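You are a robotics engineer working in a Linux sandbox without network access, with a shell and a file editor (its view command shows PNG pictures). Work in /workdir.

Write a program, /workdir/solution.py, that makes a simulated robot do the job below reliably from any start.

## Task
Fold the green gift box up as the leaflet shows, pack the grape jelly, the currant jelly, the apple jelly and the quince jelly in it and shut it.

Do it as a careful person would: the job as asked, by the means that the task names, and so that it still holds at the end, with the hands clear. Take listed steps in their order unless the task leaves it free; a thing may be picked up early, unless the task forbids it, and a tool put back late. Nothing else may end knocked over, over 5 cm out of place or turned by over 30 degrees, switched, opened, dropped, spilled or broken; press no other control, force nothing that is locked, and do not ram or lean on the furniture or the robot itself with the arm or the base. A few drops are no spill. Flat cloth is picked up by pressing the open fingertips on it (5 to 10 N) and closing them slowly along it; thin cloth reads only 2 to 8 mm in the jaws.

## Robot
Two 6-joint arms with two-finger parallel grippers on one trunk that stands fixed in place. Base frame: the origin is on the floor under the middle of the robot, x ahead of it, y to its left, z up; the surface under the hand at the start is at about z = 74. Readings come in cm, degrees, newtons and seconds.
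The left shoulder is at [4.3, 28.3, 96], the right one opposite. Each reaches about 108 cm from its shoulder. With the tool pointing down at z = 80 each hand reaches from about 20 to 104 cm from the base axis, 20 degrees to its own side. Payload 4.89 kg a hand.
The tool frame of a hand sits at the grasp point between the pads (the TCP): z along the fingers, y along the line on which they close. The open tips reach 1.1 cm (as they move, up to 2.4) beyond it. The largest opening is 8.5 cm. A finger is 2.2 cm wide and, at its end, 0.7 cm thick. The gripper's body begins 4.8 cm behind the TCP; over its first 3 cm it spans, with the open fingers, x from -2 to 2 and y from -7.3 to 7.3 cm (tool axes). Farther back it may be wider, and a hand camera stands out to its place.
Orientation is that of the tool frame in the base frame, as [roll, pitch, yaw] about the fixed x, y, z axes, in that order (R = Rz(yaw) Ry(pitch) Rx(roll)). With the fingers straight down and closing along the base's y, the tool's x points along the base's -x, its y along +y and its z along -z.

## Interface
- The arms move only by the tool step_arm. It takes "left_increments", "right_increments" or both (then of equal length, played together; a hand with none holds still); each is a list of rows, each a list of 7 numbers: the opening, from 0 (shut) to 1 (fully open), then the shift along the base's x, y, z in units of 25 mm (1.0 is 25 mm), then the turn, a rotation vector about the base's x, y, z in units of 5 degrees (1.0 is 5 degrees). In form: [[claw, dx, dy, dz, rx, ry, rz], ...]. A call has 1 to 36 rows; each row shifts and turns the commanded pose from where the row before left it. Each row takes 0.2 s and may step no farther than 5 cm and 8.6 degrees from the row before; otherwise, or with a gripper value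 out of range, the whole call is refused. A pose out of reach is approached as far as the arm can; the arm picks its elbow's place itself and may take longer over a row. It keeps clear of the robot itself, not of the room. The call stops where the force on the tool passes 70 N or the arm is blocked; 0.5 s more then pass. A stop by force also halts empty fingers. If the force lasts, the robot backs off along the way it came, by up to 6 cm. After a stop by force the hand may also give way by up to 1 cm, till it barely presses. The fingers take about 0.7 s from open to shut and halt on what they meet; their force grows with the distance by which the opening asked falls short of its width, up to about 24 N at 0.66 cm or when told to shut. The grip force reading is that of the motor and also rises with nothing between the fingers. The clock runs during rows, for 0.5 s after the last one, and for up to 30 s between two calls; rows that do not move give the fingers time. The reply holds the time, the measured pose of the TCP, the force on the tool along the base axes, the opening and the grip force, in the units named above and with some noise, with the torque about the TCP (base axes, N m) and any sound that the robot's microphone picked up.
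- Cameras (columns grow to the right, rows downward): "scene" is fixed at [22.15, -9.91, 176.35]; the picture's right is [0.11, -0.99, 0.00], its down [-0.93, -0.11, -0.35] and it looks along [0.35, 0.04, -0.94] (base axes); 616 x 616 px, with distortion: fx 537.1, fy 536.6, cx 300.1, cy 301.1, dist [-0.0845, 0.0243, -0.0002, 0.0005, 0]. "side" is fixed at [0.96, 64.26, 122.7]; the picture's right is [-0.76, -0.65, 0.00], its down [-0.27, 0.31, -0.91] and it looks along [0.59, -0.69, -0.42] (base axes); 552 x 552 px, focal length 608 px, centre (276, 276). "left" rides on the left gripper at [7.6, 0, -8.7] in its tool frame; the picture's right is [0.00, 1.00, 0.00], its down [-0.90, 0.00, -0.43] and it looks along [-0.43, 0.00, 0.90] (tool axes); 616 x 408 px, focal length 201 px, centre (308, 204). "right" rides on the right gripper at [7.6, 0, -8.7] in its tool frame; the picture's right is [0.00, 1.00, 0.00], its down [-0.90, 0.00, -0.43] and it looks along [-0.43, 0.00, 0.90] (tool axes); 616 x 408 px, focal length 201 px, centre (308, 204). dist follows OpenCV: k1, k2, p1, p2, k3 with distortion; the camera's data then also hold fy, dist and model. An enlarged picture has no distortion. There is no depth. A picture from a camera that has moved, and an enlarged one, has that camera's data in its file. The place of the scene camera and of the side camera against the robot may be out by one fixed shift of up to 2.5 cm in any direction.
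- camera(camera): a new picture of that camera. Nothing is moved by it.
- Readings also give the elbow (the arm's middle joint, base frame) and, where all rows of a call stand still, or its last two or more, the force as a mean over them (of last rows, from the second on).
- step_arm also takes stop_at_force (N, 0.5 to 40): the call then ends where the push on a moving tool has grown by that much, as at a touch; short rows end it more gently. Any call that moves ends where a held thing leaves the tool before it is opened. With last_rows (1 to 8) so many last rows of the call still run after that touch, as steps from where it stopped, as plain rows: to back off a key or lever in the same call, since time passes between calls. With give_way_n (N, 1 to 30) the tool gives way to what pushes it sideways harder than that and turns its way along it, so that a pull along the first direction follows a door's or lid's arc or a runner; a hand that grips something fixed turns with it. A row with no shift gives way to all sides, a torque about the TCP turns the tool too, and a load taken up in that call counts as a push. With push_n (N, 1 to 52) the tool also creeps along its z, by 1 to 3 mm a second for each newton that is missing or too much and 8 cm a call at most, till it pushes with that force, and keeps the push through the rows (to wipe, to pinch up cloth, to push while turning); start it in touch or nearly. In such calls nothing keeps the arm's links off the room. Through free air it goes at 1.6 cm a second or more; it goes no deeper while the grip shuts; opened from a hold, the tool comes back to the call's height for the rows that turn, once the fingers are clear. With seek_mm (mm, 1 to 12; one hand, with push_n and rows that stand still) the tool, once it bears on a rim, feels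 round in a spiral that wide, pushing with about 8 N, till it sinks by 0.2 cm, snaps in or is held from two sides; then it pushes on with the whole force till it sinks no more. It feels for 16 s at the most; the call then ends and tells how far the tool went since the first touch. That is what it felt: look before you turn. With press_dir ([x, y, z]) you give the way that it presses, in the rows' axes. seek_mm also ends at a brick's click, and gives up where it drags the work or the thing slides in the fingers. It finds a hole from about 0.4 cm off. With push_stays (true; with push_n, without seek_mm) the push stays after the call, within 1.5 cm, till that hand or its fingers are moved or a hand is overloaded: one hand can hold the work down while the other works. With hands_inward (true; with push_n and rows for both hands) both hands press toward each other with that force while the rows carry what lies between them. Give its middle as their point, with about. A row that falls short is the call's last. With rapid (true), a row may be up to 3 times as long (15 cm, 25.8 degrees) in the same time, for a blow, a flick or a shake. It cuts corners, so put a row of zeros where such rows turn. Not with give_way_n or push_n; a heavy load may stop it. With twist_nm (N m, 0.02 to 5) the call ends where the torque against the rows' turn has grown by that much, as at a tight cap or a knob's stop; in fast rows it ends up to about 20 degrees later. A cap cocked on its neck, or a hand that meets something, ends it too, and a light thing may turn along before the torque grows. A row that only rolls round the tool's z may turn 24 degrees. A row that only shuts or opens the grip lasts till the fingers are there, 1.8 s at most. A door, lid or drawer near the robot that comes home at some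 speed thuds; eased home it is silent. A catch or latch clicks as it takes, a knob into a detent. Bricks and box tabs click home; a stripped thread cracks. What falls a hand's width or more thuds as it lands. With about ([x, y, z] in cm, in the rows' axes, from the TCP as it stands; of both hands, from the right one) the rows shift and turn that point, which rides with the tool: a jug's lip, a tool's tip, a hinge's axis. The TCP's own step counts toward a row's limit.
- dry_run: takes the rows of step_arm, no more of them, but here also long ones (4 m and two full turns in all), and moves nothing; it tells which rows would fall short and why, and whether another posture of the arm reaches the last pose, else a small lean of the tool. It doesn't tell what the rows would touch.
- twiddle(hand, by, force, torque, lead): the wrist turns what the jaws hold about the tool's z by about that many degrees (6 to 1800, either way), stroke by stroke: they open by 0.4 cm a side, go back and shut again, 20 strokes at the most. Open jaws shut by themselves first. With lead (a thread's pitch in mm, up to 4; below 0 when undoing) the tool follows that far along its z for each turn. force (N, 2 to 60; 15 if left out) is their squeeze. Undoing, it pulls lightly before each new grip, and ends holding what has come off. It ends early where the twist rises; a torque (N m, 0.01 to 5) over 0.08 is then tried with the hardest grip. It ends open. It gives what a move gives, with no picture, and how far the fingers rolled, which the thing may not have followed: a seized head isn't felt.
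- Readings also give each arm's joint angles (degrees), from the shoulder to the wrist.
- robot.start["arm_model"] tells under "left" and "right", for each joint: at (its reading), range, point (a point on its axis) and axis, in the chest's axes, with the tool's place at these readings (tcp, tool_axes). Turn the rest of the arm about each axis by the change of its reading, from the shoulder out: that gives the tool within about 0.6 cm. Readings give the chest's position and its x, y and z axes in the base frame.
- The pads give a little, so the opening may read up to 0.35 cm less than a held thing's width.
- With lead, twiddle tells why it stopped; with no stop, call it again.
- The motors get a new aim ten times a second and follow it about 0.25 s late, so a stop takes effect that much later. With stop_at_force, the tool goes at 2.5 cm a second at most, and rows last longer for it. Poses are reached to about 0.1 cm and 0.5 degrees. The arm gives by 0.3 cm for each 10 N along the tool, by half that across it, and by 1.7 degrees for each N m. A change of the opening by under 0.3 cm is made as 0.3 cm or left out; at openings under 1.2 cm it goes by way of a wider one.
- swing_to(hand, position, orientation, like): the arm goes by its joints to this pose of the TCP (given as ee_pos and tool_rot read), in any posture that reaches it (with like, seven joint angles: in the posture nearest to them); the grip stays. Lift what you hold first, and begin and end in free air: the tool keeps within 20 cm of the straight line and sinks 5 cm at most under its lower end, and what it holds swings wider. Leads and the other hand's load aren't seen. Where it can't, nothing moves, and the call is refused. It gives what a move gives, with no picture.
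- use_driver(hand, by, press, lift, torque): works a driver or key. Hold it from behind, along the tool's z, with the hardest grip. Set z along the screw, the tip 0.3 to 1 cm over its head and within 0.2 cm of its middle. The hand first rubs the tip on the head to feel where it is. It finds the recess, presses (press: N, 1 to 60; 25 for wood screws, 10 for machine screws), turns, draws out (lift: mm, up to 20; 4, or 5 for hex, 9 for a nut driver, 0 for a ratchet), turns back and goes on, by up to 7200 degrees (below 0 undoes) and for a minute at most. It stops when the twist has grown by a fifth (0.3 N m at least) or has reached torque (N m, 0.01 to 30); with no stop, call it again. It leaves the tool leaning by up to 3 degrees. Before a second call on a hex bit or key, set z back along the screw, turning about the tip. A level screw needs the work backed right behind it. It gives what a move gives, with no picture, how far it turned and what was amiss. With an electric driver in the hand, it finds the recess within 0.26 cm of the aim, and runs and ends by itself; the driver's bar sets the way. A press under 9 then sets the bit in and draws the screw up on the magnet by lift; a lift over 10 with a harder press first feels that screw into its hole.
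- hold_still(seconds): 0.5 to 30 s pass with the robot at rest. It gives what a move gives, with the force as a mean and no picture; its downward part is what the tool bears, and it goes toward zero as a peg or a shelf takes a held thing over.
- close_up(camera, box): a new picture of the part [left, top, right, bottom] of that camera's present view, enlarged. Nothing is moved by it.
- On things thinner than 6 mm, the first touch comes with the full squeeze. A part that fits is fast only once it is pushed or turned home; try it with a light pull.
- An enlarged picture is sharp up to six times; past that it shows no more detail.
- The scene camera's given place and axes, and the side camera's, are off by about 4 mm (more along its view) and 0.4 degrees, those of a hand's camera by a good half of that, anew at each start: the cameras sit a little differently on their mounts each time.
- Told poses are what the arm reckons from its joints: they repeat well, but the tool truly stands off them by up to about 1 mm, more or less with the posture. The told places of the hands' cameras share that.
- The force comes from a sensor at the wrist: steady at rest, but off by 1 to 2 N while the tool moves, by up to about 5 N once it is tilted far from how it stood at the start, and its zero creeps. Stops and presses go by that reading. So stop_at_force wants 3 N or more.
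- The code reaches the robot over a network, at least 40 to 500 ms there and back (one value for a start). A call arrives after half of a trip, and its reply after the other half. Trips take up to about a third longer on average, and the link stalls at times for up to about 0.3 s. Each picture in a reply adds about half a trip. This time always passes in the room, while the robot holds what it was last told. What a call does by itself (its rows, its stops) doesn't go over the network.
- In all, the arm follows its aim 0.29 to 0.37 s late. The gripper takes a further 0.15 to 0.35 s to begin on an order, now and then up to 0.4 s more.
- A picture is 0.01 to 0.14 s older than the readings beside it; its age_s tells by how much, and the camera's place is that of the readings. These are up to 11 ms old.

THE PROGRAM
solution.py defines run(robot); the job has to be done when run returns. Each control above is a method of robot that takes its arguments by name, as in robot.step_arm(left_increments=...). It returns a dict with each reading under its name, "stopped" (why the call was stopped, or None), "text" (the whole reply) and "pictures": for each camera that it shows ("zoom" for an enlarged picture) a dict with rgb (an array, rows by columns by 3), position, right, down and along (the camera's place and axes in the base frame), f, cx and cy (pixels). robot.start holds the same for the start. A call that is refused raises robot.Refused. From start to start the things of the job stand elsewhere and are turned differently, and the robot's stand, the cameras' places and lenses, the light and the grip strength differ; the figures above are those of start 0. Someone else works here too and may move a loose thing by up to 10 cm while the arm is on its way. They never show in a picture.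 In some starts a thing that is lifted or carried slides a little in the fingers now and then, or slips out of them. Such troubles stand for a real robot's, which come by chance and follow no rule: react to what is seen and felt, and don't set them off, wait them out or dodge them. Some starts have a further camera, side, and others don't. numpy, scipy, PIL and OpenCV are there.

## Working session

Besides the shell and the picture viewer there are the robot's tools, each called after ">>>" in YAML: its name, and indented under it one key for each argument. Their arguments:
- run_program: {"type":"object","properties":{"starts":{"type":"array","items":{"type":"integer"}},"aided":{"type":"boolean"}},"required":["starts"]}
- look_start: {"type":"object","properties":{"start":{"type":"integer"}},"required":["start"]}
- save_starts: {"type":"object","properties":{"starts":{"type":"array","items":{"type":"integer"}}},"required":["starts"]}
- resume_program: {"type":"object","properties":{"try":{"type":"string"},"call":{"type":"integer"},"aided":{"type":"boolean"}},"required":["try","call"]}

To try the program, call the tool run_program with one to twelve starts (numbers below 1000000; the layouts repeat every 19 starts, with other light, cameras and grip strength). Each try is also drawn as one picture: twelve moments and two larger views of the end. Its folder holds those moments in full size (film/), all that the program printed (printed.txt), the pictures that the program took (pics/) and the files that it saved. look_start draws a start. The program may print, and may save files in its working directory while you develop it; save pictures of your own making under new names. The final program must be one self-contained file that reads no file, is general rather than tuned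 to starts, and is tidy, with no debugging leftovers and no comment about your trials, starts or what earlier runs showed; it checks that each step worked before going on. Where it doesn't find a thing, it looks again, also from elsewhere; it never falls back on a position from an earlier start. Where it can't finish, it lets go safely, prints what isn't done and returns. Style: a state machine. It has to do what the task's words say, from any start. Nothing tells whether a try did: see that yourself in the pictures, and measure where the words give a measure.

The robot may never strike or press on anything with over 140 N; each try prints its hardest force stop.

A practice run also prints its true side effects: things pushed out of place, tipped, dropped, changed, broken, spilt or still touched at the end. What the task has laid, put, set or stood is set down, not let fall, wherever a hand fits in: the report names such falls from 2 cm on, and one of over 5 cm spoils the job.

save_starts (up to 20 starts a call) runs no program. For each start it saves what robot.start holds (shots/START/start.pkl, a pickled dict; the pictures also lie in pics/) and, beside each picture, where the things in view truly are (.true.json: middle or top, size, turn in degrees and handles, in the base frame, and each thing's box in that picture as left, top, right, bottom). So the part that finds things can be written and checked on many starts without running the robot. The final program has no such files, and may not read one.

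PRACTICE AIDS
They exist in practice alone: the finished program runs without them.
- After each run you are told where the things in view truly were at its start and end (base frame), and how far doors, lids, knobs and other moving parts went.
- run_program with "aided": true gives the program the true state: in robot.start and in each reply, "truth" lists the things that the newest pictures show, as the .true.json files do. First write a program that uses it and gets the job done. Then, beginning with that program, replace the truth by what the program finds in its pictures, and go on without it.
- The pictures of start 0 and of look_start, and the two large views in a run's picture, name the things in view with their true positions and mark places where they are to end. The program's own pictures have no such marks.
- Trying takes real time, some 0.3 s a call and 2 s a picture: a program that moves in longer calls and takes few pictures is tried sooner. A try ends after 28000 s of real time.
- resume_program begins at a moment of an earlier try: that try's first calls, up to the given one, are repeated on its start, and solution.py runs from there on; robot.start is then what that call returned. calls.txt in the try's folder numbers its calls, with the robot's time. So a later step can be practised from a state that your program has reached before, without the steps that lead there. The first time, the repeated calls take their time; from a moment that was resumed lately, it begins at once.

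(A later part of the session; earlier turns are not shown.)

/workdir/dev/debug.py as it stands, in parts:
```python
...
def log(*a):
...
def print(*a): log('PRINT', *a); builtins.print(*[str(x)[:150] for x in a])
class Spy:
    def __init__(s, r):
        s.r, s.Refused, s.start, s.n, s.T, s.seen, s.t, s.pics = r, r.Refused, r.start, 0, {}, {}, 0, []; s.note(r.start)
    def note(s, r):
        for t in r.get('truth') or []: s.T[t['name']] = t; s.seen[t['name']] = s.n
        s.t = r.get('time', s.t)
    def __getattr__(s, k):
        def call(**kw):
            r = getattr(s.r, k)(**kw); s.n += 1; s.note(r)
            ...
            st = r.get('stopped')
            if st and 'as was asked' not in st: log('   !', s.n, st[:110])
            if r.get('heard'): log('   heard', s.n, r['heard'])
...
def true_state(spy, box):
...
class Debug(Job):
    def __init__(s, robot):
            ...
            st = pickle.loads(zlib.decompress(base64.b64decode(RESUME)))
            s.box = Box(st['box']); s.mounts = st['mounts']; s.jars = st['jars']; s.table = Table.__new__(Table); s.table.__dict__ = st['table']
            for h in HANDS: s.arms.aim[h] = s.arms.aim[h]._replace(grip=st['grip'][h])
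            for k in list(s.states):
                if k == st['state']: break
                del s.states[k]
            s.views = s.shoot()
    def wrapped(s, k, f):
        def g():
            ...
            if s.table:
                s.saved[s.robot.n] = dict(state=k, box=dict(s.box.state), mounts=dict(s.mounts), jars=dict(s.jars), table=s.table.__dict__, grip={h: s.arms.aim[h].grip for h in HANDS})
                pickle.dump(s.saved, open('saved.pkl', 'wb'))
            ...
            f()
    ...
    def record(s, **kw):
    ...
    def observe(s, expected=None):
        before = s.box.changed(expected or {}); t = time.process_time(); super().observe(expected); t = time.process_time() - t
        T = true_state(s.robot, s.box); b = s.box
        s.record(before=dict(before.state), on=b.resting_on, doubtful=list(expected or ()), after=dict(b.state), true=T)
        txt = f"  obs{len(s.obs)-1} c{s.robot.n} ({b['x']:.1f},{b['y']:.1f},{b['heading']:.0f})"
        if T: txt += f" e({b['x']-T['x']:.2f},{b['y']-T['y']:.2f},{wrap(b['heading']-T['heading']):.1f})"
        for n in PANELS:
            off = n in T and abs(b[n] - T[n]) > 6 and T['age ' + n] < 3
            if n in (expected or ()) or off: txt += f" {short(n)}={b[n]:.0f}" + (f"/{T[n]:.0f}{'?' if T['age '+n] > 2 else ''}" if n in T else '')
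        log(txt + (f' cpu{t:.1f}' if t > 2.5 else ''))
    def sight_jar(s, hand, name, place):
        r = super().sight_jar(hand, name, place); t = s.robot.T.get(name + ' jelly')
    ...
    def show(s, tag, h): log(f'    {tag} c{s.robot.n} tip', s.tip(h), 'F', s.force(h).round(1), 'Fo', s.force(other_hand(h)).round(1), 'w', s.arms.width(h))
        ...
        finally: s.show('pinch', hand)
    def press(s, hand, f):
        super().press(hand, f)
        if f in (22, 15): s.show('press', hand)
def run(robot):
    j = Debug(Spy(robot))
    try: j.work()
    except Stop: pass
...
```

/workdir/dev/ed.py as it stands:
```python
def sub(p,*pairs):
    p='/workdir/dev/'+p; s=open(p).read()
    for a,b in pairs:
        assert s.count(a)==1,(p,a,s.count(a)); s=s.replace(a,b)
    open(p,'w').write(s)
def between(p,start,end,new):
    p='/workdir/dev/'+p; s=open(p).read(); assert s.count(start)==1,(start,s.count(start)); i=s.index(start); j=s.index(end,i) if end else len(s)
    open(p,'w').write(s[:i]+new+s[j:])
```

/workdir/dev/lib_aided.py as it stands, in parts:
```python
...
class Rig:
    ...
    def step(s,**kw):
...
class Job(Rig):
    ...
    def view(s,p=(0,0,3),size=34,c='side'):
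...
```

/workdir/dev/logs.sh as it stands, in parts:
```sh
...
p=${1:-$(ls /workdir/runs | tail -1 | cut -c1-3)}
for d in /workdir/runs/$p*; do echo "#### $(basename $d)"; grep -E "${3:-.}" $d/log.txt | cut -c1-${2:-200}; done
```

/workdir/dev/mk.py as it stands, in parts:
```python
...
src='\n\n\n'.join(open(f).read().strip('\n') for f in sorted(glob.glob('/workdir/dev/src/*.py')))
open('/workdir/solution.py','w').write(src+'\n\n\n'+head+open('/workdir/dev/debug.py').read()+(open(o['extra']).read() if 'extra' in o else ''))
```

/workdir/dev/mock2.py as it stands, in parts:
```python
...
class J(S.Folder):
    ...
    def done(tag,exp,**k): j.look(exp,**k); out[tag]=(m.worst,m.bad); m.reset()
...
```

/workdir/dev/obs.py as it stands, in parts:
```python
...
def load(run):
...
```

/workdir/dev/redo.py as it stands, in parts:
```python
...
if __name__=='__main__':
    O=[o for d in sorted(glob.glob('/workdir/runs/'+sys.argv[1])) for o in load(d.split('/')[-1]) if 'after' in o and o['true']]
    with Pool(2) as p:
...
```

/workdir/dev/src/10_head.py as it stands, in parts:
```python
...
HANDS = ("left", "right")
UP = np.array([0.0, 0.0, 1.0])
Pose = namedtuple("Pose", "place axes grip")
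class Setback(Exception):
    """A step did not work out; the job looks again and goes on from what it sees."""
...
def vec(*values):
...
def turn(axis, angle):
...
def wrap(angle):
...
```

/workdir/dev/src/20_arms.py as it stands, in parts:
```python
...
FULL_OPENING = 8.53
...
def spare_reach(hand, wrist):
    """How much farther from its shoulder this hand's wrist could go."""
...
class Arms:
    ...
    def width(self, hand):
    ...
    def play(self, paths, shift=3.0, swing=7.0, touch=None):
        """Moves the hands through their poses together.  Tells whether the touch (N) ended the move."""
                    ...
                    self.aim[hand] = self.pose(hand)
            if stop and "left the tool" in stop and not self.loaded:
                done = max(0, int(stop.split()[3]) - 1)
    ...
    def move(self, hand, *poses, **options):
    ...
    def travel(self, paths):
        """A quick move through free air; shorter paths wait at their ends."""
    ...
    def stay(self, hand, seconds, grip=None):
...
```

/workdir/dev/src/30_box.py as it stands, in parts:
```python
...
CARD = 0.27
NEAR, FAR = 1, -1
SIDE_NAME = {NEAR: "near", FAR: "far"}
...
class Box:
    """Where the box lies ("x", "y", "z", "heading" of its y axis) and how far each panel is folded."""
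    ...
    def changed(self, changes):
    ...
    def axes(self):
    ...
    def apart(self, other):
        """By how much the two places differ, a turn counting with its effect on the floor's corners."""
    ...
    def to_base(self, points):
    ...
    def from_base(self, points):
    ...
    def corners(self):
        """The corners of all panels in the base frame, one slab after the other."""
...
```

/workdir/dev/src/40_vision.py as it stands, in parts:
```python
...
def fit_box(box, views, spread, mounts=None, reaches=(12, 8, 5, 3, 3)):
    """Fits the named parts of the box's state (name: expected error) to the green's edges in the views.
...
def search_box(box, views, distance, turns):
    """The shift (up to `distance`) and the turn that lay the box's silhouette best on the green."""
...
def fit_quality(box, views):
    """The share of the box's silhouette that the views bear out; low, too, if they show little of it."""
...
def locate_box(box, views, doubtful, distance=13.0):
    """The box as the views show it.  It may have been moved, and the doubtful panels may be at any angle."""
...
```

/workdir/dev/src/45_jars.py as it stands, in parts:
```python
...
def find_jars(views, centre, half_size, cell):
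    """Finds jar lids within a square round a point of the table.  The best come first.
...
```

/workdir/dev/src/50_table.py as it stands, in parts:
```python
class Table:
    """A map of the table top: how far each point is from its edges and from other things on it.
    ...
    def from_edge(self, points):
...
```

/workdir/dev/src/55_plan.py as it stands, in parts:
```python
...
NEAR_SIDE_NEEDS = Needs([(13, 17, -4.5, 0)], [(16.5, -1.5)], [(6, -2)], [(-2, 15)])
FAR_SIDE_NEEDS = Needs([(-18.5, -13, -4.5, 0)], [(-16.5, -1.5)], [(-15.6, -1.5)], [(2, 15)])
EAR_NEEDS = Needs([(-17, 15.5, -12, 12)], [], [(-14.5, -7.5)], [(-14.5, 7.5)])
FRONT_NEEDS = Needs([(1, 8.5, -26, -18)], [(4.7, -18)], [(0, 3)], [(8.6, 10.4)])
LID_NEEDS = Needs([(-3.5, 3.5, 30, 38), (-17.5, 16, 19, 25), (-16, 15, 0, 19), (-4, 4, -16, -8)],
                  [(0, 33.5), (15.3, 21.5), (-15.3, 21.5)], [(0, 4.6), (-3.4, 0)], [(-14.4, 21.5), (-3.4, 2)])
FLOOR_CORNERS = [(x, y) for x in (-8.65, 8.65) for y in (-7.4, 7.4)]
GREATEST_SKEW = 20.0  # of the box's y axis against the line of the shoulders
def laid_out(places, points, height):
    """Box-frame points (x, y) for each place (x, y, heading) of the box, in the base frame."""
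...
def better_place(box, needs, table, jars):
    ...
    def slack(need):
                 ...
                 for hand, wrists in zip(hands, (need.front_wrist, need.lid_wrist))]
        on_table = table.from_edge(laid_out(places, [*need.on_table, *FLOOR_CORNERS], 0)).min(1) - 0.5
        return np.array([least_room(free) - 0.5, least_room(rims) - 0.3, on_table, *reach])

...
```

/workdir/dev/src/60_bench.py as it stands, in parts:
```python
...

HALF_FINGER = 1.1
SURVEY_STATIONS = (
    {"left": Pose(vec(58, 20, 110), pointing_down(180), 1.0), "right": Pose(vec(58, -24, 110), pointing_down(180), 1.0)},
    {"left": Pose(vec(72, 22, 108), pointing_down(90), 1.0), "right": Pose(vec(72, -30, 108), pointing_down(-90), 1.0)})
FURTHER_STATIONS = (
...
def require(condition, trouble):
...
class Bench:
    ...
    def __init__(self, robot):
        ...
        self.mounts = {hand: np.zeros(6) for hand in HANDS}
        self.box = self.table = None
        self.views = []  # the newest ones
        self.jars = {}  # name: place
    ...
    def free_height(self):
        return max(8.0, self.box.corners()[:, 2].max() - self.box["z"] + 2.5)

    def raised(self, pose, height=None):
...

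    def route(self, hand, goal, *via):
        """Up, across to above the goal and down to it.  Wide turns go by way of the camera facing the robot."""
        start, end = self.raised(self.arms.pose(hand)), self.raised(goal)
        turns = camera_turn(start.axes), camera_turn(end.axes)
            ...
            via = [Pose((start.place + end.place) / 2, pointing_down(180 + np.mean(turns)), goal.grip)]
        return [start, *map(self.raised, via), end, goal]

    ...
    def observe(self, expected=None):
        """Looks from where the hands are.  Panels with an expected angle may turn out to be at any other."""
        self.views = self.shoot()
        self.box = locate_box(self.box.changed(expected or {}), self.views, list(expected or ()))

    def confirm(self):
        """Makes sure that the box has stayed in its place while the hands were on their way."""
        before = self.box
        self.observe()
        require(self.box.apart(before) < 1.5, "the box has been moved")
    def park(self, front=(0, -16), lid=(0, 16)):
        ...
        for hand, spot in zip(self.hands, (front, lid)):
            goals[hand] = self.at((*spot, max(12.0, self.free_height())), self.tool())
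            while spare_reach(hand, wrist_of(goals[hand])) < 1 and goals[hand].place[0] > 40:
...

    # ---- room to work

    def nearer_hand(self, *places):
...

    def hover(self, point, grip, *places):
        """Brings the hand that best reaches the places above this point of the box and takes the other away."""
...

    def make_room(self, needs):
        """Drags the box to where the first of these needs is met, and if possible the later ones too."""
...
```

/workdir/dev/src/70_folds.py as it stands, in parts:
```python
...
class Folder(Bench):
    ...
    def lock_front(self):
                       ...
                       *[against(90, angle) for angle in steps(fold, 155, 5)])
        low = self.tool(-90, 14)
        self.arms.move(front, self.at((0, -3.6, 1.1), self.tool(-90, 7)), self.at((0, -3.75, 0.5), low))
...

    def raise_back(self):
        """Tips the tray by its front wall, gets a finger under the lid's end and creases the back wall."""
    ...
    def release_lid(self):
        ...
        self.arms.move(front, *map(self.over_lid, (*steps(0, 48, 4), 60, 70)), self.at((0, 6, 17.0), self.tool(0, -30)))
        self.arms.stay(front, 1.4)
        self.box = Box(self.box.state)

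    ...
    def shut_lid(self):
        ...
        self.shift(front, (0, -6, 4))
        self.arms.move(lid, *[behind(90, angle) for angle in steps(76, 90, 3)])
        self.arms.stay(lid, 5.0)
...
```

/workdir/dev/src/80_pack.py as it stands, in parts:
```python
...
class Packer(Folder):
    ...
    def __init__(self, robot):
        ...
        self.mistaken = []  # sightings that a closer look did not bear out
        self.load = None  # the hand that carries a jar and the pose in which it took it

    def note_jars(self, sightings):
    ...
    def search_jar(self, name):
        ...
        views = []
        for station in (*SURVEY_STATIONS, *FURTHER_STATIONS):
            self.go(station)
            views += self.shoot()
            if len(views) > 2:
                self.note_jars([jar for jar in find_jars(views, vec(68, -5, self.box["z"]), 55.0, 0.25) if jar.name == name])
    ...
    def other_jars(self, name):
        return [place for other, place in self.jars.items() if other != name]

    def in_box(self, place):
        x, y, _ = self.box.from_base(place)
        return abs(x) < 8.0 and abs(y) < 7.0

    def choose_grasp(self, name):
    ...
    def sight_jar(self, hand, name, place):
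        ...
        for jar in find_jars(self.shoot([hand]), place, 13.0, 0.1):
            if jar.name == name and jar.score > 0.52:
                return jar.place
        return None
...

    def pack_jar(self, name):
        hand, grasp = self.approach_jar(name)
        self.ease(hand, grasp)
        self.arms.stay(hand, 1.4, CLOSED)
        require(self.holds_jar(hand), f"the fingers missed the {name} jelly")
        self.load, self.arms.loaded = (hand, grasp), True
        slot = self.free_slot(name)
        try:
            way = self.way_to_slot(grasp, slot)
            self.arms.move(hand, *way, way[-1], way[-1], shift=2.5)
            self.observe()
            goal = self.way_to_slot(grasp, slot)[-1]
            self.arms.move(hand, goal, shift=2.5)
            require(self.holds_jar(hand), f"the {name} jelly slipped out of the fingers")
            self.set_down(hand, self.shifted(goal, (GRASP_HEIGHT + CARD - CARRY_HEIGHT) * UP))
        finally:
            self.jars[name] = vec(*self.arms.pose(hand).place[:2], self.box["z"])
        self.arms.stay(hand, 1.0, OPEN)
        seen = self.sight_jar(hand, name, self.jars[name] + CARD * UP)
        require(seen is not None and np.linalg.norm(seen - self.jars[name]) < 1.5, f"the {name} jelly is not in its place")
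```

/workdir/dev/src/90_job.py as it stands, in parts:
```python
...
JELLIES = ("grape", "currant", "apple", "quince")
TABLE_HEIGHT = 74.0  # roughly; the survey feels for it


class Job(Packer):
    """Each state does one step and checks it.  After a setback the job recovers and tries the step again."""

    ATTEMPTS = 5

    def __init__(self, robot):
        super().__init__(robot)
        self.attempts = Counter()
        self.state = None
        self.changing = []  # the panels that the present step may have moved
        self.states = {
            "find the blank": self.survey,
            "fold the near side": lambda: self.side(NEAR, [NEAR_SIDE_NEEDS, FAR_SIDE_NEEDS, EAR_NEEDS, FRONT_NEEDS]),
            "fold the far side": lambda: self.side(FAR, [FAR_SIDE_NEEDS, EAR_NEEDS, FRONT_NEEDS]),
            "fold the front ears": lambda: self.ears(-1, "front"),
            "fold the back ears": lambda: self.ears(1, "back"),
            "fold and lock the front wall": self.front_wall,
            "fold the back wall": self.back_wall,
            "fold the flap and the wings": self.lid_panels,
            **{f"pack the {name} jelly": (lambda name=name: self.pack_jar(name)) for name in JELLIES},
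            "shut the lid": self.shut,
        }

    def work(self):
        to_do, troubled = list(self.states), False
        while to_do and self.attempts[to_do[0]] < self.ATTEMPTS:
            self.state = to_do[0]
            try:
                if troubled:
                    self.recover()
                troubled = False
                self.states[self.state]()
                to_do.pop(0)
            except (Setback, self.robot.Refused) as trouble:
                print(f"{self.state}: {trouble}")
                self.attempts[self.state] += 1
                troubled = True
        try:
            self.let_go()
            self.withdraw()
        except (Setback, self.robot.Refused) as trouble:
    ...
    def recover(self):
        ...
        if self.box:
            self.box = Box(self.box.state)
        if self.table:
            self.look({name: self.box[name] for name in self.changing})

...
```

```bash
cd /workdir && python - <<'E'
import sys; sys.path.insert(0,'dev')
from ed import *
sub('src/60_bench.py',('''        self.views = self.shoot()
        self.box = locate_box(self.box.changed(expected or {}), self.views, list(expected or ()))
''','''        self.views = self.shoot()
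        self.accept(locate_box(self.box.changed(expected or {}), self.views, list(expected or ())))

    def accept(self, box):
        require(fit_quality(box, self.views) > 0.62, "the box does not look as it should")
        self.box = box
'''),
('max(12.0, self.free_height())','max(12.0, self.free_height(), 0.5 * min(self.box["back wall"], 34.0))'),
('''    # ---- room to work
''','''    def overlook(self, stations):
        """The views from high above the table, a pair for each station."""
        pairs = []
        for station in stations:
            self.arms.travel({hand: self.route(hand, pose, height=26.0) for hand, pose in station.items()})
            pairs.append(self.shoot())
        return pairs

    # ---- room to work
'''),
('''    def route(self, hand, goal, *via):''','''    def route(self, hand, goal, *via, height=None):'''),
('start, end = self.raised(self.arms.pose(hand)), self.raised(goal)','start, end = self.raised(self.arms.pose(hand), height), self.raised(goal, height)'),
('return [start, *map(self.raised, via), end, goal]','return [start, *[self.raised(pose, height) for pose in via], end, goal]'),
('''        return max(8.0, self.box.corners()[:, 2].max() - self.box["z"] + 2.5)
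''','''        return max(8.0, self.box.corners()[:, 2].max() - self.box["z"] + 2.5)
'''))
between('src/60_bench.py','    def hover(self','    def make_room','''    def hover(self, spots, *places):
        """Brings these hands above their spots of the box; a hand with none keeps away from the places."""
        self.go({hand: self.at((*spots[hand], self.free_height()), self.tool()) if hand in spots
                 else self.stand_aside(hand, *places) for hand in HANDS})

    def drag(self, goal):
        """Slides the box to the goal's place with fingertips pressed on its floor and, to turn it, on its lid."""
        def usable(hand, spot):
            places = np.array([box.to_base((*spot, 0)) for box in (self.box, goal)])
            return spare_reach(hand, places + 35 * UP).min() > 0 and self.table.from_edge(places).min() > 1

        front, lid = self.hands
        spots = {front: (0, -3), lid: (0, 24) if usable(lid, (0, 24)) else (0, 15)}
        if self.box["back wall"] > 10 or not all(usable(hand, spot) for hand, spot in spots.items()):
            spots = {self.nearer_hand(self.box.origin, goal.origin): (0, 1)}
        self.hover(spots, self.box.origin, goal.origin)
        self.confirm()
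        for hand, spot in spots.items():
            self.land(hand, (*spot, CARD), self.tool())
        for hand in spots:
            self.press(hand, 15.0)

        def moved(pose, part):
            swing = turn(UP, part * wrap(goal["heading"] - self.box["heading"]))
            middle = self.box.origin + part * (goal.origin - self.box.origin)
            return Pose(middle + swing @ (pose.place - self.box.origin), swing @ pose.axes, 0.0)

        parts = (0.2, 0.4, 0.6, 0.8, 1.0, 1.0, 1.0)
        self.arms.play({hand: [moved(self.arms.aim[hand], part) for part in parts] for hand in spots}, 1.2, 2.5)
        self.arms.play({hand: [self.shifted(self.arms.aim[hand], 1.5 * UP)] for hand in spots}, 0.5)
        self.box = goal
        self.look()

''')
sub('src/55_plan.py',("""        on_table = table.from_edge(laid_out(places, [*need.on_table, *FLOOR_CORNERS], 0)).min(1) - 0.5
""","""        on_table = table.from_edge(laid_out(places, [*need.on_table, *FOOTPRINT], 0)).min(1) - 0.5
"""),("FLOOR_CORNERS = [(x, y) for x in (-8.65, 8.65) for y in (-7.4, 7.4)]","FOOTPRINT = [(x, y) for x in (-9.5, 9.5) for y in (-7.4, 7.4)] + [(2, 24)]"))
sub('src/70_folds.py',('''        self.box = Box(self.box.state)

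    def fold_flap''','''
    def level_tray(self):
        """Presses the tipped tray down again, which lifts the lid."""
        front, lid = self.hands
        self.go({front: self.at((0, -18, 17.0), self.tool()), lid: self.at((0, 2.5, 17.0), self.tool(0, 30))})
        self.confirm()
        self.ease(lid, self.at((0, 2.5, 5.0), self.tool(0, 30)))
        self.hold_floor(lid, 0, 2.5, 30)
        self.box = Box(self.box.state)

    def fold_flap'''),('''        self.arms.stay(front, 1.4)
''','''        self.arms.stay(front, 1.0)
'''),("steps(76, 90, 3)","steps(76, 88.5, 3)"))
between('src/70_folds.py','''        low = self.tool(-90, 14)''','    def raise_back','''        self.arms.move(front, self.at((0, -3.6, 1.1), self.tool(-90, 7)))
        self.arms.heard = ""
        for depth in (5.95, 6.15, 6.35):
            self.seat_tabs(front, depth)
            if "click" in self.arms.heard:
                return
            self.arms.move(front, self.at((0, -3.4, 7.5), self.tool(-90, 7)))
            self.ease(front, self.at((0, -3.4, 1.1), self.tool(-90, 7)))
        raise Setback("the tabs did not click into their slots")

    def seat_tabs(self, hand, depth):
        """Pushes the inner wall's foot till the fingertips are this far forward, then presses on the wall's top."""
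        low, upright = self.tool(-90, 14), self.tool(-90)
        self.arms.move(hand, self.at((0, -3.75, 0.5), low))
        self.arms.move(hand, self.at((0, -depth - 0.2, 0.98), low), shift=0.2)
        for _ in range(4):
            if self.tip(hand)[1] < -depth or self.force(hand)[1] > 24:
                break
            self.shift(hand, (0, -0.25, 0.05))
        self.arms.move(hand, self.at((0, -4.6, 1.2), low), self.at((0, -4.6, 7.0), low), self.at((0, -7.05, 7.0), upright))
        self.arms.move(hand, self.at((0, -7.05, 5.9), upright), self.at((0, -7.05, 5.3), upright), shift=0.3)
        self.press(hand, 22.0)
        self.shift(hand, 2.5 * UP)

''')
# packing
sub('src/80_pack.py',('''        self.load = None  # the hand that carries a jar and the pose in which it took it
''','''        self.load = None  # a carried jar's name, the hand that carries it and the pose in which it took it
        self.packed = {}  # name: place in the box frame
'''),('''        for station in (*SURVEY_STATIONS, *FURTHER_STATIONS):
            self.go(station)
            views += self.shoot()
''','''        for station in (*SURVEY_STATIONS, *FURTHER_STATIONS):
            views += self.overlook([station])[0]
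'''),
('''        return [place for other, place in self.jars.items() if other != name]
''','''        places = {**self.jars, **{other: self.box.to_base(spot) for other, spot in self.packed.items()}}
        return [place for other, place in places.items() if other != name]
'''),
('''            if jar.name == name and jar.score > 0.52:
''','''            if jar.name == name and jar.score > (0.35 if self.in_box(jar.place) else 0.52):
'''),
('''        return abs(x) < 8.0 and abs(y) < 7.0
''','''        return abs(x) < 7.5 and abs(y) < 6.5

    def in_slot(self, place):
        """Whether a jar at this place is in the box and clear of where the flap and the wings will go."""
        x, y, _ = self.box.from_base(place)
        return abs(x) < 5.2 and -3.2 < y < 4.9
'''))
between('src/80_pack.py','    def pack_jar(self',None,'''    def pack_jar(self, name):
        hand, grasp = self.approach_jar(name)
        if not self.in_slot(self.jars[name]):
            self.carry_jar(name, hand, grasp)
            seen = self.sight_jar(hand, name, self.jars[name])
            require(seen is not None and self.in_slot(seen), f"the {name} jelly is not in its place")
            self.jars[name] = seen
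        self.packed[name] = self.box.from_base(self.jars[name])

    def carry_jar(self, name, hand, grasp):
        self.ease(hand, grasp)
        self.arms.stay(hand, 1.4, CLOSED)
        require(self.holds_jar(hand), f"the fingers missed the {name} jelly")
        self.load, self.arms.loaded = (name, hand, grasp), True
        slot = self.free_slot(name)
        try:
            way = self.way_to_slot(grasp, slot)
            self.arms.move(hand, *way, way[-1], way[-1], shift=2.5)
            self.observe()
            goal = self.way_to_slot(grasp, slot)[-1]
            self.arms.move(hand, goal, shift=2.5)
            require(self.holds_jar(hand), f"the {name} jelly slipped out of the fingers")
            self.set_down(hand, self.shifted(goal, (GRASP_HEIGHT + CARD - CARRY_HEIGHT) * UP))
        finally:
            self.jars[name] = vec(*self.arms.pose(hand).place[:2], self.box["z"])
        self.arms.stay(hand, 1.0, OPEN)

    def count_jars(self):
        """Looks into the box from above and notes which jars stand in it properly."""
        front, lid = self.hands
        self.go({front: self.at((0, 3, 12.0), self.tool(-90), 1.0)._replace(grip=1.0),
                 lid: self.stand_aside(lid, self.box.origin)})
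        self.observe()
        sightings = find_jars([view for view in self.views if view.hand == front], self.box.origin + CARD * UP, 13.0, 0.1)
        self.note_jars([jar for jar in sightings if self.in_box(jar.place)])
        self.packed = {jar.name: self.box.from_base(jar.place) for jar in reversed(sightings) if self.in_slot(jar.place)}
''')
between('src/90_job.py','class Job',None,'''class Job(Packer):
    """Each state does one step and checks it, and may name the state to go on with instead of the next one.

    After a setback the job frees its hands, finds the box again and tries the step once more.
    """

    ATTEMPTS = 6

    def __init__(self, robot):
        super().__init__(robot)
        self.attempts = Counter()
        self.state = "find the blank"
        self.changing = []  # the panels that the present step may have moved
        self.states = {
            "find the blank": self.survey,
            "fold the near side": lambda: self.side(NEAR, [NEAR_SIDE_NEEDS, FAR_SIDE_NEEDS, EAR_NEEDS, FRONT_NEEDS]),
            "fold the far side": lambda: self.side(FAR, [FAR_SIDE_NEEDS, EAR_NEEDS, FRONT_NEEDS]),
            "fold the front ears": lambda: self.ears(-1, "front"),
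            "fold the back ears": lambda: self.ears(1, "back"),
            "fold and lock the front wall": self.front_wall,
            "fold the back wall": self.back_wall,
            "fold the flap and the wings": self.lid_panels,
            "stand the box on its floor": self.stand_level,
            **{f"pack the {name} jelly": (lambda name=name: self.pack(name)) for name in JELLIES},
            "check the contents": self.contents,
            "shut the lid": self.shut,
        }

    def work(self):
        order, troubled = [*self.states, None], False
        while self.state and self.attempts[self.state] < self.ATTEMPTS:
            try:
                if troubled:
                    self.recover()
                troubled = False
                self.state = self.states[self.state]() or order[order.index(self.state) + 1]
            except (Setback, self.robot.Refused) as trouble:
                print(f"{self.state}: {trouble}")
                self.attempts[self.state] += 1
                troubled = True
        try:
            self.let_go()
            self.withdraw()
        except (Setback, self.robot.Refused) as trouble:
            print(f"withdrawing: {trouble}")
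        left = order[order.index(self.state):-1]
        print("Not done: " + ", ".join(left) if left else "The box is folded, packed and shut.")

    @property
    def effort(self):
        """Grows with each failed attempt at the present step."""
        return min(self.attempts[self.state], 3)

    # ---- recovery

    def let_go(self):
        """Puts a carried jar back where it stood and draws both hands back from the box."""
        self.arms.holding.clear()
        self.arms.loaded = False
        if self.load and self.holds_jar(self.load[1]):
            name, hand, grasp = self.load
            self.go({hand: self.raised(grasp._replace(grip=CLOSED), 8.0)})
            self.set_down(hand, grasp)
            self.jars[name] = vec(*grasp.place[:2], self.box["z"])
        self.load = None
        for hand in HANDS:
            pose = self.arms.pose(hand)
            if self.arms.width(hand) > pose.grip * FULL_OPENING + 0.12:
                pose = pose._replace(grip=min(1.0, pose.grip + 0.45))
                self.arms.move(hand, *[pose] * 5)
            if pose.place[2] < self.box["z"] + 15:
                self.arms.move(hand, pose._replace(place=pose.place - 3.0 * pose.axes[:, 2]), shift=1.0)

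    def recover(self):
        self.let_go()
        if self.table:
            self.views = self.overlook(SURVEY_STATIONS[:1])[0]
            self.accept(locate_box(self.box, self.views, self.changing, 25.0))
            self.look({name: self.box[name] for name in self.changing})

    def withdraw(self):
        self.go({hand: self.stand_aside(hand, self.box.origin) for hand in HANDS})

    # ---- states

    def survey(self):
        """Finds the blank, the jars and the table's edges, and sets the hands' cameras right on the blank."""
        pairs = self.overlook(SURVEY_STATIONS)
        self.views, place = sum(pairs, []), {"x": 3.0, "y": 3.0, "heading": 5.0}
        self.accept(fit_box(search_box(UNSEEN_BLANK, self.views, 30.0, range(0, 360, 5)), self.views, place))

        hand = self.nearer_hand(self.box.origin)
        self.hover({hand: (0, 0)}, self.box.origin)
        self.arms.move(hand, self.at((0, 0, 3.0), self.tool()))
        touched = self.arms.move(hand, self.at((0, 0, -2.0), self.tool()), touch=4.0, shift=0.4)
        require(touched, "the table is not to be felt")
        self.box = self.box.changed({"z": self.arms.tip(hand)[2] - CARD})
        self.look()
        pairs.append(self.views)
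        require(all(locate_box(self.box, pair, []).apart(self.box) < 1.5 for pair in pairs), "the blank has been moved")

        views = sum(pairs, [])
        self.box = fit_box(self.box, views, place, self.mounts, reaches=(5, 3, 3, 3))
        self.note_jars(find_jars(views, vec(68, -5, self.box["z"]), 55.0, 0.25))
        self.table = Table(views, self.box, list(self.jars.values()))

    def check(self, least):
        """Makes sure that these panels have stayed up at these angles at least."""
        for name, angle in least.items():
            require(self.box[name] >= angle, f"the {name} stands at only {self.box[name]:.0f} degrees")

    def side(self, sign, needs):
        name, ears = SIDE_NAME[sign] + " side", [f"{SIDE_NAME[sign]} {end} ear" for end in ("front", "back")]
        self.changing = [name, *ears]
        self.make_room(needs)
        self.fold_side(sign, self.effort)
        self.look({name: 94.0, **dict.fromkeys(ears, -38.0)})
        self.check({name: 83.0})

    def ears(self, end, end_name):
        names = {sign: f"{SIDE_NAME[sign]} {end_name} ear" for sign in (FAR, NEAR)}
        self.changing = list(names.values())
        self.make_room([EAR_NEEDS, FRONT_NEEDS])
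        self.fold_ears(end, [sign for sign in names if self.box[names[sign]] < 70] or list(names))
        self.box = self.box.changed({"near side": 88.0, "far side": 88.0})
        self.look(dict.fromkeys(self.changing, 90.0), **({"front": (-12, -16)} if end < 0 else {"lid": (-12, 16)}))
        self.check(dict.fromkeys(self.changing, 60.0))

    def front_wall(self):
        self.changing = ["front wall", "wall top", "inner wall"]
        self.make_room([FRONT_NEEDS, LID_NEEDS])
        if self.box["front wall"] < 25:
            self.raise_front()
            self.look({"front wall": 42.0})
            self.check({"front wall": 25.0})
        self.lock_front()
        self.box = self.box.changed({"wall top": 86.0, "inner wall": 94.0, "near side": 90.0, "far side": 90.0})
        self.look({"front wall": 90.0})
        self.check({"front wall": 80.0})

    def back_wall(self):
        self.changing = ["back wall"]
        self.make_room([LID_NEEDS])
        if self.box["back wall"] < 20:
            self.raise_back()
        self.look({"back wall": 35.0})
        self.check({"back wall": 20.0})

    def lid_panels(self):
        least = {"flap": 35.0, "far wing": 86.0, "near wing": 86.0}
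        self.changing = ["back wall", *least]
        if self.box.resting_on == "floor":
            self.make_room([LID_NEEDS])
        self.press_lid_flat()
        if self.box["flap"] < least["flap"]:
            self.fold_flap(self.effort)
            self.box = self.box.changed({"flap": 54.0})
        for sign in (FAR, NEAR):
            name = SIDE_NAME[sign] + " wing"
            if self.box[name] < least[name]:
                self.fold_wing(sign, self.effort)
                self.box = self.box.changed({name: 94.0})
        self.release_lid()
        self.look({name: self.box[name] for name in self.changing}, front=(0, 0), lid=(0, 34))
        self.check(least)

    def stand_level(self):
        self.changing = ["back wall"]
        if self.box.resting_on == "lid":
            self.level_tray()
            self.look({"back wall": self.box["back wall"]})
        require(self.box.resting_on == "floor", "the box still rests on its lid")

    def pack(self, name):
        if self.box.resting_on == "lid":
            return "stand the box on its floor"
        if name not in self.packed:
            self.pack_jar(name)
        return None

    def contents(self):
        self.count_jars()
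        missing = [name for name in JELLIES if name not in self.packed]
        if missing:
            self.attempts[self.state] += 1
            return f"pack the {missing[0]} jelly"
        return None

    def shut(self):
        self.changing = ["back wall", "lid"]
        self.shut_lid()
        self.box = self.box.changed({"flap": 87.0})
        self.look({"back wall": 88.0, "lid": 92.0})
        self.check({"back wall": 82.0, "lid": 82.0})


def run(robot):
    Job(robot).work()
''')
sub('src/90_job.py',("TABLE_HEIGHT = 74.0  # roughly; the survey feels for it\n",""))
sub('src/60_bench.py',("        self.box = self.table = None\n","        self.box, self.table = UNSEEN_BLANK, None\n"),
 ("HALF_FINGER = 1.1\n",'HALF_FINGER = 1.1\nUNSEEN_BLANK = Box({"x": 70.0, "y": 0.0, "z": 74.0, "heading": 0.0})  # the middle of where the survey searches\n'))
sub('src/80_pack.py',("self.tool(-90), 1.0)._replace(grip=1.0),","self.tool(-90), 1.0),"))
sub('debug.py',("""                if k == st['state']: break
                del s.states[k]
""","""                if k == st['state']: break
                del s.states[k]
            s.state = st['state']; s.packed = st.get('packed', {})
"""),("s.box = Box(st['box'])","s.box = Box(st['box'], st.get('on', 'floor'))"),("box=dict(s.box.state), mounts","box=dict(s.box.state), on=s.box.resting_on, packed=dict(s.packed), mounts"),
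("            f()\n","            return f()\n"),
("if st and 'as was asked' not in st:","if st and 'as was asked' not in st:"),
("""t = time.process_time(); super().observe(expected); t = time.process_time() - t
        T = true_state(s.robot, s.box); b = s.box
        s.record(before=dict(before.state), on=b.resting_on, doubtful=list(expected or ()), after=dict(b.state), true=T)
        txt = f"  obs{len(s.obs)-1} c{s.robot.n} ({b['x']:.1f},{b['y']:.1f},{b['heading']:.0f})"
""","""s.ctx = (before, list(expected or ())); super().observe(expected)
    def accept(s, b):
        before, expected = getattr(s, 'ctx', None) or (s.box, s.changing); s.ctx = None; t = 0
        T = true_state(s.robot, b)
        s.record(before=dict(before.state), on=b.resting_on, doubtful=expected, after=dict(b.state), true=T)
        txt = f"  obs{len(s.obs)-1} c{s.robot.n} ({b['x']:.1f},{b['y']:.1f},{b['heading']:.0f}){'L' * (b.resting_on == 'lid')} q{fit_quality(b, s.views):.2f}"
"""),("""        log(txt + (f' cpu{t:.1f}' if t > 2.5 else ''))
""","""        log(txt); super().accept(b)
"""),("abs(b[n] - T[n]) > 6","abs(b[n] - T[n]) > 12"),
("""    def press(s, hand, f):""","""    def seat_tabs(s, hand, d):
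        s.tabs = hand; super().seat_tabs(hand, d); s.tabs = None
    def shift(s, hand, by, **k):
        r = super().shift(hand, by, **k)
        if getattr(s, 'tabs', 0) and by[1]: s.show('tabs', hand)
        return r
    def count_jars(s): super().count_jars(); log('  packed', {k[0]: v[:2].round(1).tolist() for k, v in s.packed.items()})
    def press(s, hand, f):"""),("if f in (22, 15):","if f == 22:"),
("""        for t in r.get('truth') or []: s.T""","""        for t in r.get('truth') or []:
            o = s.T.get(t['name'])
            if o and 'centre' in t and not t['name'].startswith('green gift box ') and np.linalg.norm(np.subtract(o['centre'], t['centre'])) > 1.5 and 'jelly' in t['name'] and not getattr(s, 'job').load: log('   moved', s.n, t['name'], o['centre'], t['centre'], t.get('tilt'))
            s.T"""),("    j = Debug(Spy(robot))\n","    j = Debug(Spy(robot)); j.robot.job = j\n"),
("s.note(r.start)\n","s.job = namedtuple('J', 'load')(None); s.note(r.start)\n"))
E
cat dev/mock2.py | head -60; python dev/build.py; for a in "64 -7 -85" "76 5 100" "56 2 -116"; do python dev/mock2.py $a | tail -22; done
```

```text
"""kinematic dry run of the folds over a grid of box poses: reach and arm-arm clearance"""
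import sys,pickle,traceback; sys.path.insert(0,'/workdir/dev'); sys.path.insert(0,'/workdir')
import numpy as np
from scipy.spatial.transform import Rotation as Rot
import kin; from util import truth
import solution as S
def rod(v):
    a=np.sqrt(v@v)
    if a<1e-12: return np.eye(3)
    x,y,z=v/a; K=np.array([[0,-z,y],[z,0,-x],[-y,x,0]]); return np.eye(3)+np.sin(a)*K+(1-np.cos(a))*K@K
class Arm(kin.Arm):
    def fk(s,q):
        R=np.eye(3); t=np.zeros(3); P=np.zeros((6,3)); A=np.zeros((6,3))
        for i in range(6):
            P[i]=R@s.p[i]+t; A[i]=R@s.a[i]; Ri=rod(s.a[i]*np.radians(q[i]-s.q0[i])); t=t+R@(s.p[i]-Ri@s.p[i]); R=R@Ri
        return R@s.tcp+t,R@s.R,P,A
    def ik(s,p,R,q=None):
        q=s.q.copy()
        for it in range(25):
            pp,RR,P,A=s.fk(q); D=R@RR.T; e=np.r_[p-pp,10*np.array([D[2,1]-D[1,2],D[0,2]-D[2,0],D[1,0]-D[0,1]])]
            if np.linalg.norm(e)<.1: break
            J=np.r_[np.cross(A,pp-P).T,20*A.T]
            d=np.degrees(np.linalg.solve(J.T@J+.5*np.eye(6),J.T@e)); q=np.clip(q+d*min(1,15/np.abs(d).max()),s.lim[:,0],s.lim[:,1])
        return q,np.linalg.norm(e)
def pack(L): return [n for n,*_ in L],np.array([a for _,a,b,r in L]),np.array([b for _,a,b,r in L]),np.array([r for *_,r in L])
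TT=np.linspace(0,1,9)[:,None,None]
def oneway(A,B):
    X=(A[1]+(A[2]-A[1])*TT)[:,:,None]; d=B[2]-B[1]; u=np.clip(((X-B[1])*d).sum(-1)/(d*d).sum(-1),0,1)
    return np.linalg.norm(X-B[1]-u[...,None]*d,axis=-1).min(0)-A[3][:,None]-B[3]
def clearance(A,B):
    D=np.minimum(oneway(A,B),oneway(B,A).T); i,j=np.unravel_index(D.argmin(),D.shape); return D[i,j],A[0][i],B[0][j]
START=truth(9)[0]
class Mock:
    class Refused(Exception): pass
    def __init__(s):
        s.start=dict(START); s.arm={h:Arm(s.start,h) for h in S.HANDS}
        s.p={h:np.array(s.start[h+'_ee_pos']) for h in s.arm}; s.R={h:Rot.from_euler('xyz',s.start[h+'_tool_rot'],degrees=True).as_matrix() for h in s.arm}; s.g={h:1. for h in s.arm}; s.n=0; s.t=0
        s.caps={h:pack(s.arm[h].caps(s.arm[h].q,1)) for h in s.arm}; s.reset()
    def reset(s): s.worst=(99,); s.bad=(0,''); s.elbow=999
    def reply(s,stop=None):
        r={'stopped':stop,'text':'','time':round(s.t,1),'pictures':{}}
        for h in s.arm: r.update({h+'_ee_pos':s.p[h].tolist(),h+'_tool_rot':Rot.from_matrix(s.R[h]).as_euler('xyz',degrees=True).tolist(),h+'_ft_force':[0,0,0],h+'_width':s.g[h]*8.53})
        return r
    def where(s): return '<'.join(f'{f.name}:{f.lineno}' for f in traceback.extract_stack()[::-1] if 'solution' in f.filename and f.name not in('play','go','move','travel','shift','ease'))
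    def step_arm(s,**kw):
        s.n+=1; rows={h:kw[h+'_increments'] for h in s.arm if h+'_increments' in kw}; N=len(next(iter(rows.values()))); stop=None; w=None
        for i in range(N):
            moved=False
            for h in rows:
                r=np.array(rows[h][i]); assert np.linalg.norm(r[1:4])*2.5<=5 and np.linalg.norm(r[4:])*5<=8.6,'row too long'
                if 'stop_at_force' in kw: s.t+=max(0,np.linalg.norm(r[1:4])-.2)
                if np.abs(r[1:]).max()<1e-6 and r[0]==s.g[h]: continue
                moved=True; s.g[h]=r[0]; s.p[h]=s.p[h]+r[1:4]*2.5; s.R[h]=rod(np.radians(r[4:]*5))@s.R[h]
                a=s.arm[h]; a.q,e=a.ik(s.p[h],s.R[h]); s.caps[h]=pack(a.caps(a.q,s.g[h])); e=max(e,(12-a.q[2])/10)
                if e>s.bad[0]: w=w or s.where(); s.bad=(e,h+' '+w)
                if 'stop_at_force' in kw and r[3]<0 and (s.p[h]+s.R[h][:,2]*S.finger_reach(s.g[h]))[2]<74.3: stop='as was asked'
            s.t+=.2
            if moved:
                c=clearance(s.caps['left'],s.caps['right'])
                if c[0]<s.worst[0]: w=w or s.where(); s.worst=(*c,w)Traceback (most recent call last):
  File "/workdir/dev/mock2.py", line 88, in <module>
    p,out,n,t=trial([float(x) for x in sys.argv[1:4]])
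              ~~~~~^^^^^^^^^^^^^^^^^^^^^^^^^^^^^^^^^^^
  File "/workdir/dev/mock2.py", line 81, in trial
    j.lock_front(); done('lock',{'front wall':90,'wall top':81,'inner wall':98})
    ~~~~~~~~~~~~^^
  File "/workdir/solution.py", line 1098, in lock_front
    raise Setback("the tabs did not click into their slots")
solution.Setback: the tabs did not click into their slots
Traceback (most recent call last):
  File "/workdir/dev/mock2.py", line 88, in <module>
    p,out,n,t=trial([float(x) for x in sys.argv[1:4]])
              ~~~~~^^^^^^^^^^^^^^^^^^^^^^^^^^^^^^^^^^^
  File "/workdir/dev/mock2.py", line 81, in trial
    j.lock_front(); done('lock',{'front wall':90,'wall top':81,'inner wall':98})
    ~~~~~~~~~~~~^^
  File "/workdir/solution.py", line 1098, in lock_front
    raise Setback("the tabs did not click into their slots")
solution.Setback: the tabs did not click into their slots
Traceback (most recent call last):
  File "/workdir/dev/mock2.py", line 88, in <module>
    p,out,n,t=trial([float(x) for x in sys.argv[1:4]])
              ~~~~~^^^^^^^^^^^^^^^^^^^^^^^^^^^^^^^^^^^
  File "/workdir/dev/mock2.py", line 81, in trial
    j.lock_front(); done('lock',{'front wall':90,'wall top':81,'inner wall':98})
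    ~~~~~~~~~~~~^^
  File "/workdir/solution.py", line 1098, in lock_front
    raise Setback("the tabs did not click into their slots")
solution.Setback: the tabs did not click into their slots
```

```bash
cd /workdir && sed -n 61,100p dev/mock2.py
```

```text
            if stop: break
        s.t+=.9
        return s.reply(stop)
S.require=lambda *a:None
class J(S.Folder):
    out=np.zeros(3)
    def observe(s,expected=None): s.box=s.box.changed(expected or {})
    def press(s,h,f): s.arms.holding.add(h)
    def force(s,h): return 26*s.out
    def lift_panel(s,hand,holder,name,*a):
        s.out=S.vec(*S.PANELS[name].out,0); super().lift_panel(hand,holder,name,*a)
def trial(pose):
    m=Mock(); j=J(m); j.box=S.Box(dict(x=pose[0],y=pose[1],z=74,heading=pose[2])); j.arms.travel({h:[p] for h,p in S.SURVEY_STATIONS[1].items()}); j.park(); out={}
    def done(tag,exp,**k): j.look(exp,**k); out[tag]=(m.worst,m.bad); m.reset()
    m.reset()
    j.fold_side(1,0); done('near',{'near side':90})
    j.fold_side(-1,0); done('far',{'far side':90})
    j.fold_ears(-1,(-1,1)); done('fe',{'near front ear':90,'far front ear':90},front=(-12,-16))
    j.fold_ears(1,(-1,1)); done('be',{'near back ear':90,'far back ear':90},lid=(-12,16))
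    j.raise_front(); done('front',{'front wall':42})
    j.lock_front(); done('lock',{'front wall':90,'wall top':81,'inner wall':98})
    j.raise_back(); done('back',{'back wall':33})
    j.press_lid_flat(); j.fold_flap(0); j.observe({'flap':54}); j.fold_wing(-1,0); j.observe({'far wing':94}); j.fold_wing(1,0); j.observe({'near wing':94}); j.release_lid(); done('lid',{})
    j.shut_lid(); done('shut',{'back wall':90,'lid':90})
    return pose,out,m.n,m.t
if __name__=='__main__':
    if len(sys.argv)>2:
        p,out,n,t=trial([float(x) for x in sys.argv[1:4]])
        for k,(w,b) in out.items(): print(k,f'{w[0]:.1f}',w[1:],f'{b[0]:.1f}',b[1] if b[0]>.2 else '')
        print(n,t)
    else:
        import multiprocessing as mp
        G=[(x,y,h+d) for h in (-90,90) for d in (-20,0,20) for x in (52,60,68,74,80) for y in (-20,-10,0,10,20)]
        pickle.dump(mp.Pool(2).map(trial,G),open('/tmp/grid.pkl','wb'))
```

```bash
cd /workdir && python - <<'E'
import sys; sys.path.insert(0,'dev')
from ed import *
sub('mock2.py',("r={'stopped':stop,","r={'heard':'click','stopped':stop,"),
("    j.fold_side(1,0); done","    j.table=type('T',(),{'from_edge':lambda s,p:p[...,0]*0+9})(); b0=j.box; j.drag(b0.changed({'x':pose[0]-3,'heading':pose[2]+10})); j.drag(b0); done('drag',{})\n    j.fold_side(1,0); done"),
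("done('lid',{})\n","done('lid',{}); j.level_tray(); done('level',{}); j.count_jars(); done('count',{})\n"),("class J(S.Folder)","class J(S.Packer)"))
E
for a in "64 -7 -85" "76 5 100" "56 2 -116"; do python dev/mock2.py $a | cut -c1-150 | grep -E "drag|lock|level|count|^[0-9]|Err"; done
```

```text
drag 14.0 ('knuck', 'knuck', 'hover:887<drag:900') 0.1 
lock 1.3 ('base', 'knuck', 'seat_tabs:1103<lock_front:1093') 0.1 
level 12.5 ('knuck', 'knuck', 'level_tray:1166') 0.1 
count 13.4 ('w3', 'knuck', 'count_jars:1403') 0.1 
166 497.37187286926434
drag 14.0 ('knuck', 'knuck', 'hover:887<drag:900') 0.1 
lock 3.3 ('fing', 'w2', 'seat_tabs:1109<lock_front:1093') 40.4 right seat_tabs:1109<lock_front:1093
level 14.6 ('knuck', 'w2', 'land:812<hold_floor:1009<level_tray:1169') 33.7 right park:854<look:861
count 22.2 ('fing', 'w2', 'count_jars:1403') 44.6 right park:854<look:861
166 499.37187286926434
drag 14.0 ('knuck', 'knuck', 'park:854<look:861<drag:916') 0.1 
lock 1.3 ('base', 'knuck', 'seat_tabs:1103<lock_front:1093') 0.1 
level 12.5 ('knuck', 'knuck', 'park:854<look:861') 0.1 
count 13.7 ('w3', 'knuck', 'count_jars:1403') 0.1 
166 497.77187286926437
```

```bash
cd /workdir && sed -i 's/if e>s.bad\[0\]: w=w or s.where(); s.bad=(e,h+. .+w)/&\n                if e>1 and not getattr(s,"told",0): s.told=1; print("first",h,e,a.q.round(),s.p[h].round(),s.where(),a.lim.tolist())/' dev/mock2.py && python dev/mock2.py 76 5 100 | cut -c1-260
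```

```text
first right 25.930497292517522 [20. 91.  2. 64. 90. 10.] [89.  3. 85.] fold_side:997 [[-170.0, 170.0], [-95.0, 112.0], [2.0, 164.0], [-66.0, 273.0], [-170.0, 170.0], [-175.0, 175.0]]
drag 14.0 ('knuck', 'knuck', 'hover:887<drag:900') 0.1 
near 2.0 ('cam', 'knuck', 'fold_over:988<fold_side:1005') 0.1 
far 5.9 ('fing', 'fing', 'lift_panel:961<fold_side:1002') 53.1 right fold_over:988<fold_side:1005
fe 0.0 ('knuck', 'w2', 'fold_ears:1029') 52.6 right fold_ears:1023
be 12.6 ('knuck', 'w2', 'fold_ears:1029') 44.7 right fold_ears:1023
front 3.1 ('base', 'w2', 'raise_front:1067') 33.2 right park:854<look:861
lock 3.3 ('fing', 'w2', 'seat_tabs:1109<lock_front:1093') 40.4 right seat_tabs:1109<lock_front:1093
back 22.9 ('fing', 'w2', 'raise_back:1136') 37.6 right park:854<look:861
lid 17.7 ('fing', 'w2', 'lift_panel:961<fold_wing:1190') 43.0 right press_lid_flat:1151
level 14.6 ('knuck', 'w2', 'land:812<hold_floor:1009<level_tray:1169') 33.7 right park:854<look:861
count 22.2 ('fing', 'w2', 'count_jars:1403') 44.6 right park:854<look:861
shut 8.8 ('fing', 'w2', 'shut_lid:1225') 33.5 right park:854<look:861
166 499.37187286926434
```

```bash
cd /workdir && cat > dev/sum.py <<'E'
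"""sum.py [run prefix]: anomalies in the debug logs"""
import sys,glob,re,os
p=sys.argv[1] if len(sys.argv)>1 else sorted(os.listdir('/workdir/runs'))[-1][:3]
for d in sorted(glob.glob(f'/workdir/runs/{p}*')):
    if not os.path.exists(d+'/log.txt'): print(d,'no log'); continue
    L=open(d+'/log.txt').read().split('\n'); n=int(d.split('start')[1]); out=[]; st=''; drags=[]; qmin=1; goal=None
    for l in L:
        if l.startswith('=='): st=re.sub(r'(== |fold |the |and )','',l.split(' call')[0]); continue
        m=re.search(r'obs\d+ c\d+ \((.*?)\)L? q([\d.]+)(?: e\((.*?)\))?',l)
        if 'drag to' in l: goal=eval(l.split('to')[1]); k=0
        if m:
            q=float(m[2]); qmin=min(q,qmin); e=eval(m[3]) if m[3] else (0,0,0)
            if goal:
                k+=1
                if k==2: a=eval(m[1]); drags.append(f'{st[:7]}{goal}'.replace(' ','')+(f'!{a}' if max(abs(a[0]-goal[0]),abs(a[1]-goal[1]),abs(a[2]-goal[2])/2.5)>1 else '')); goal=None
            big=[x for x in re.findall(r'\w+=(-?\d+)/(-?\d+)(?!\d|\?)',l) if abs(int(x[0])-int(x[1]))>14]
            if q<.7 or max(abs(e[0]),abs(e[1]))>(.7 if 'blank' in st else .35) or abs(e[2])>1.5 or big: out.append(f'{st}:{l}')
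        elif l.startswith('PRINT') and 'folded, packed' not in l: out.append(l[6:])
        elif ('   !' in l and 'left the tool' not in l) or 'moved' in l or ('heard' in l and 'click' not in l) or 'rror' in l or 'None' in l: out.append(f'{st}:{l}')
        elif 'lifted' in l and abs(float(l.split('F [')[1].split()[0]))+abs(float(l.split('F [')[1].split()[1]))<1.5: out.append(f'{st}:{l}')
    tabs=sum('press c' in l for l in L)
    print(f'#{n} L{n%19}',L[-2][4:],f'qmin {qmin} tabs {tabs}','OK' if any('folded, packed' in l for l in L) else 'NOT DONE',' '.join(drags))
    for l in out[:int(sys.argv[2]) if len(sys.argv)>2 else 8]: print('    '+re.sub(' +',' ',l)[:150])
E
python dev/mk.py
```

```text
(no output)
```

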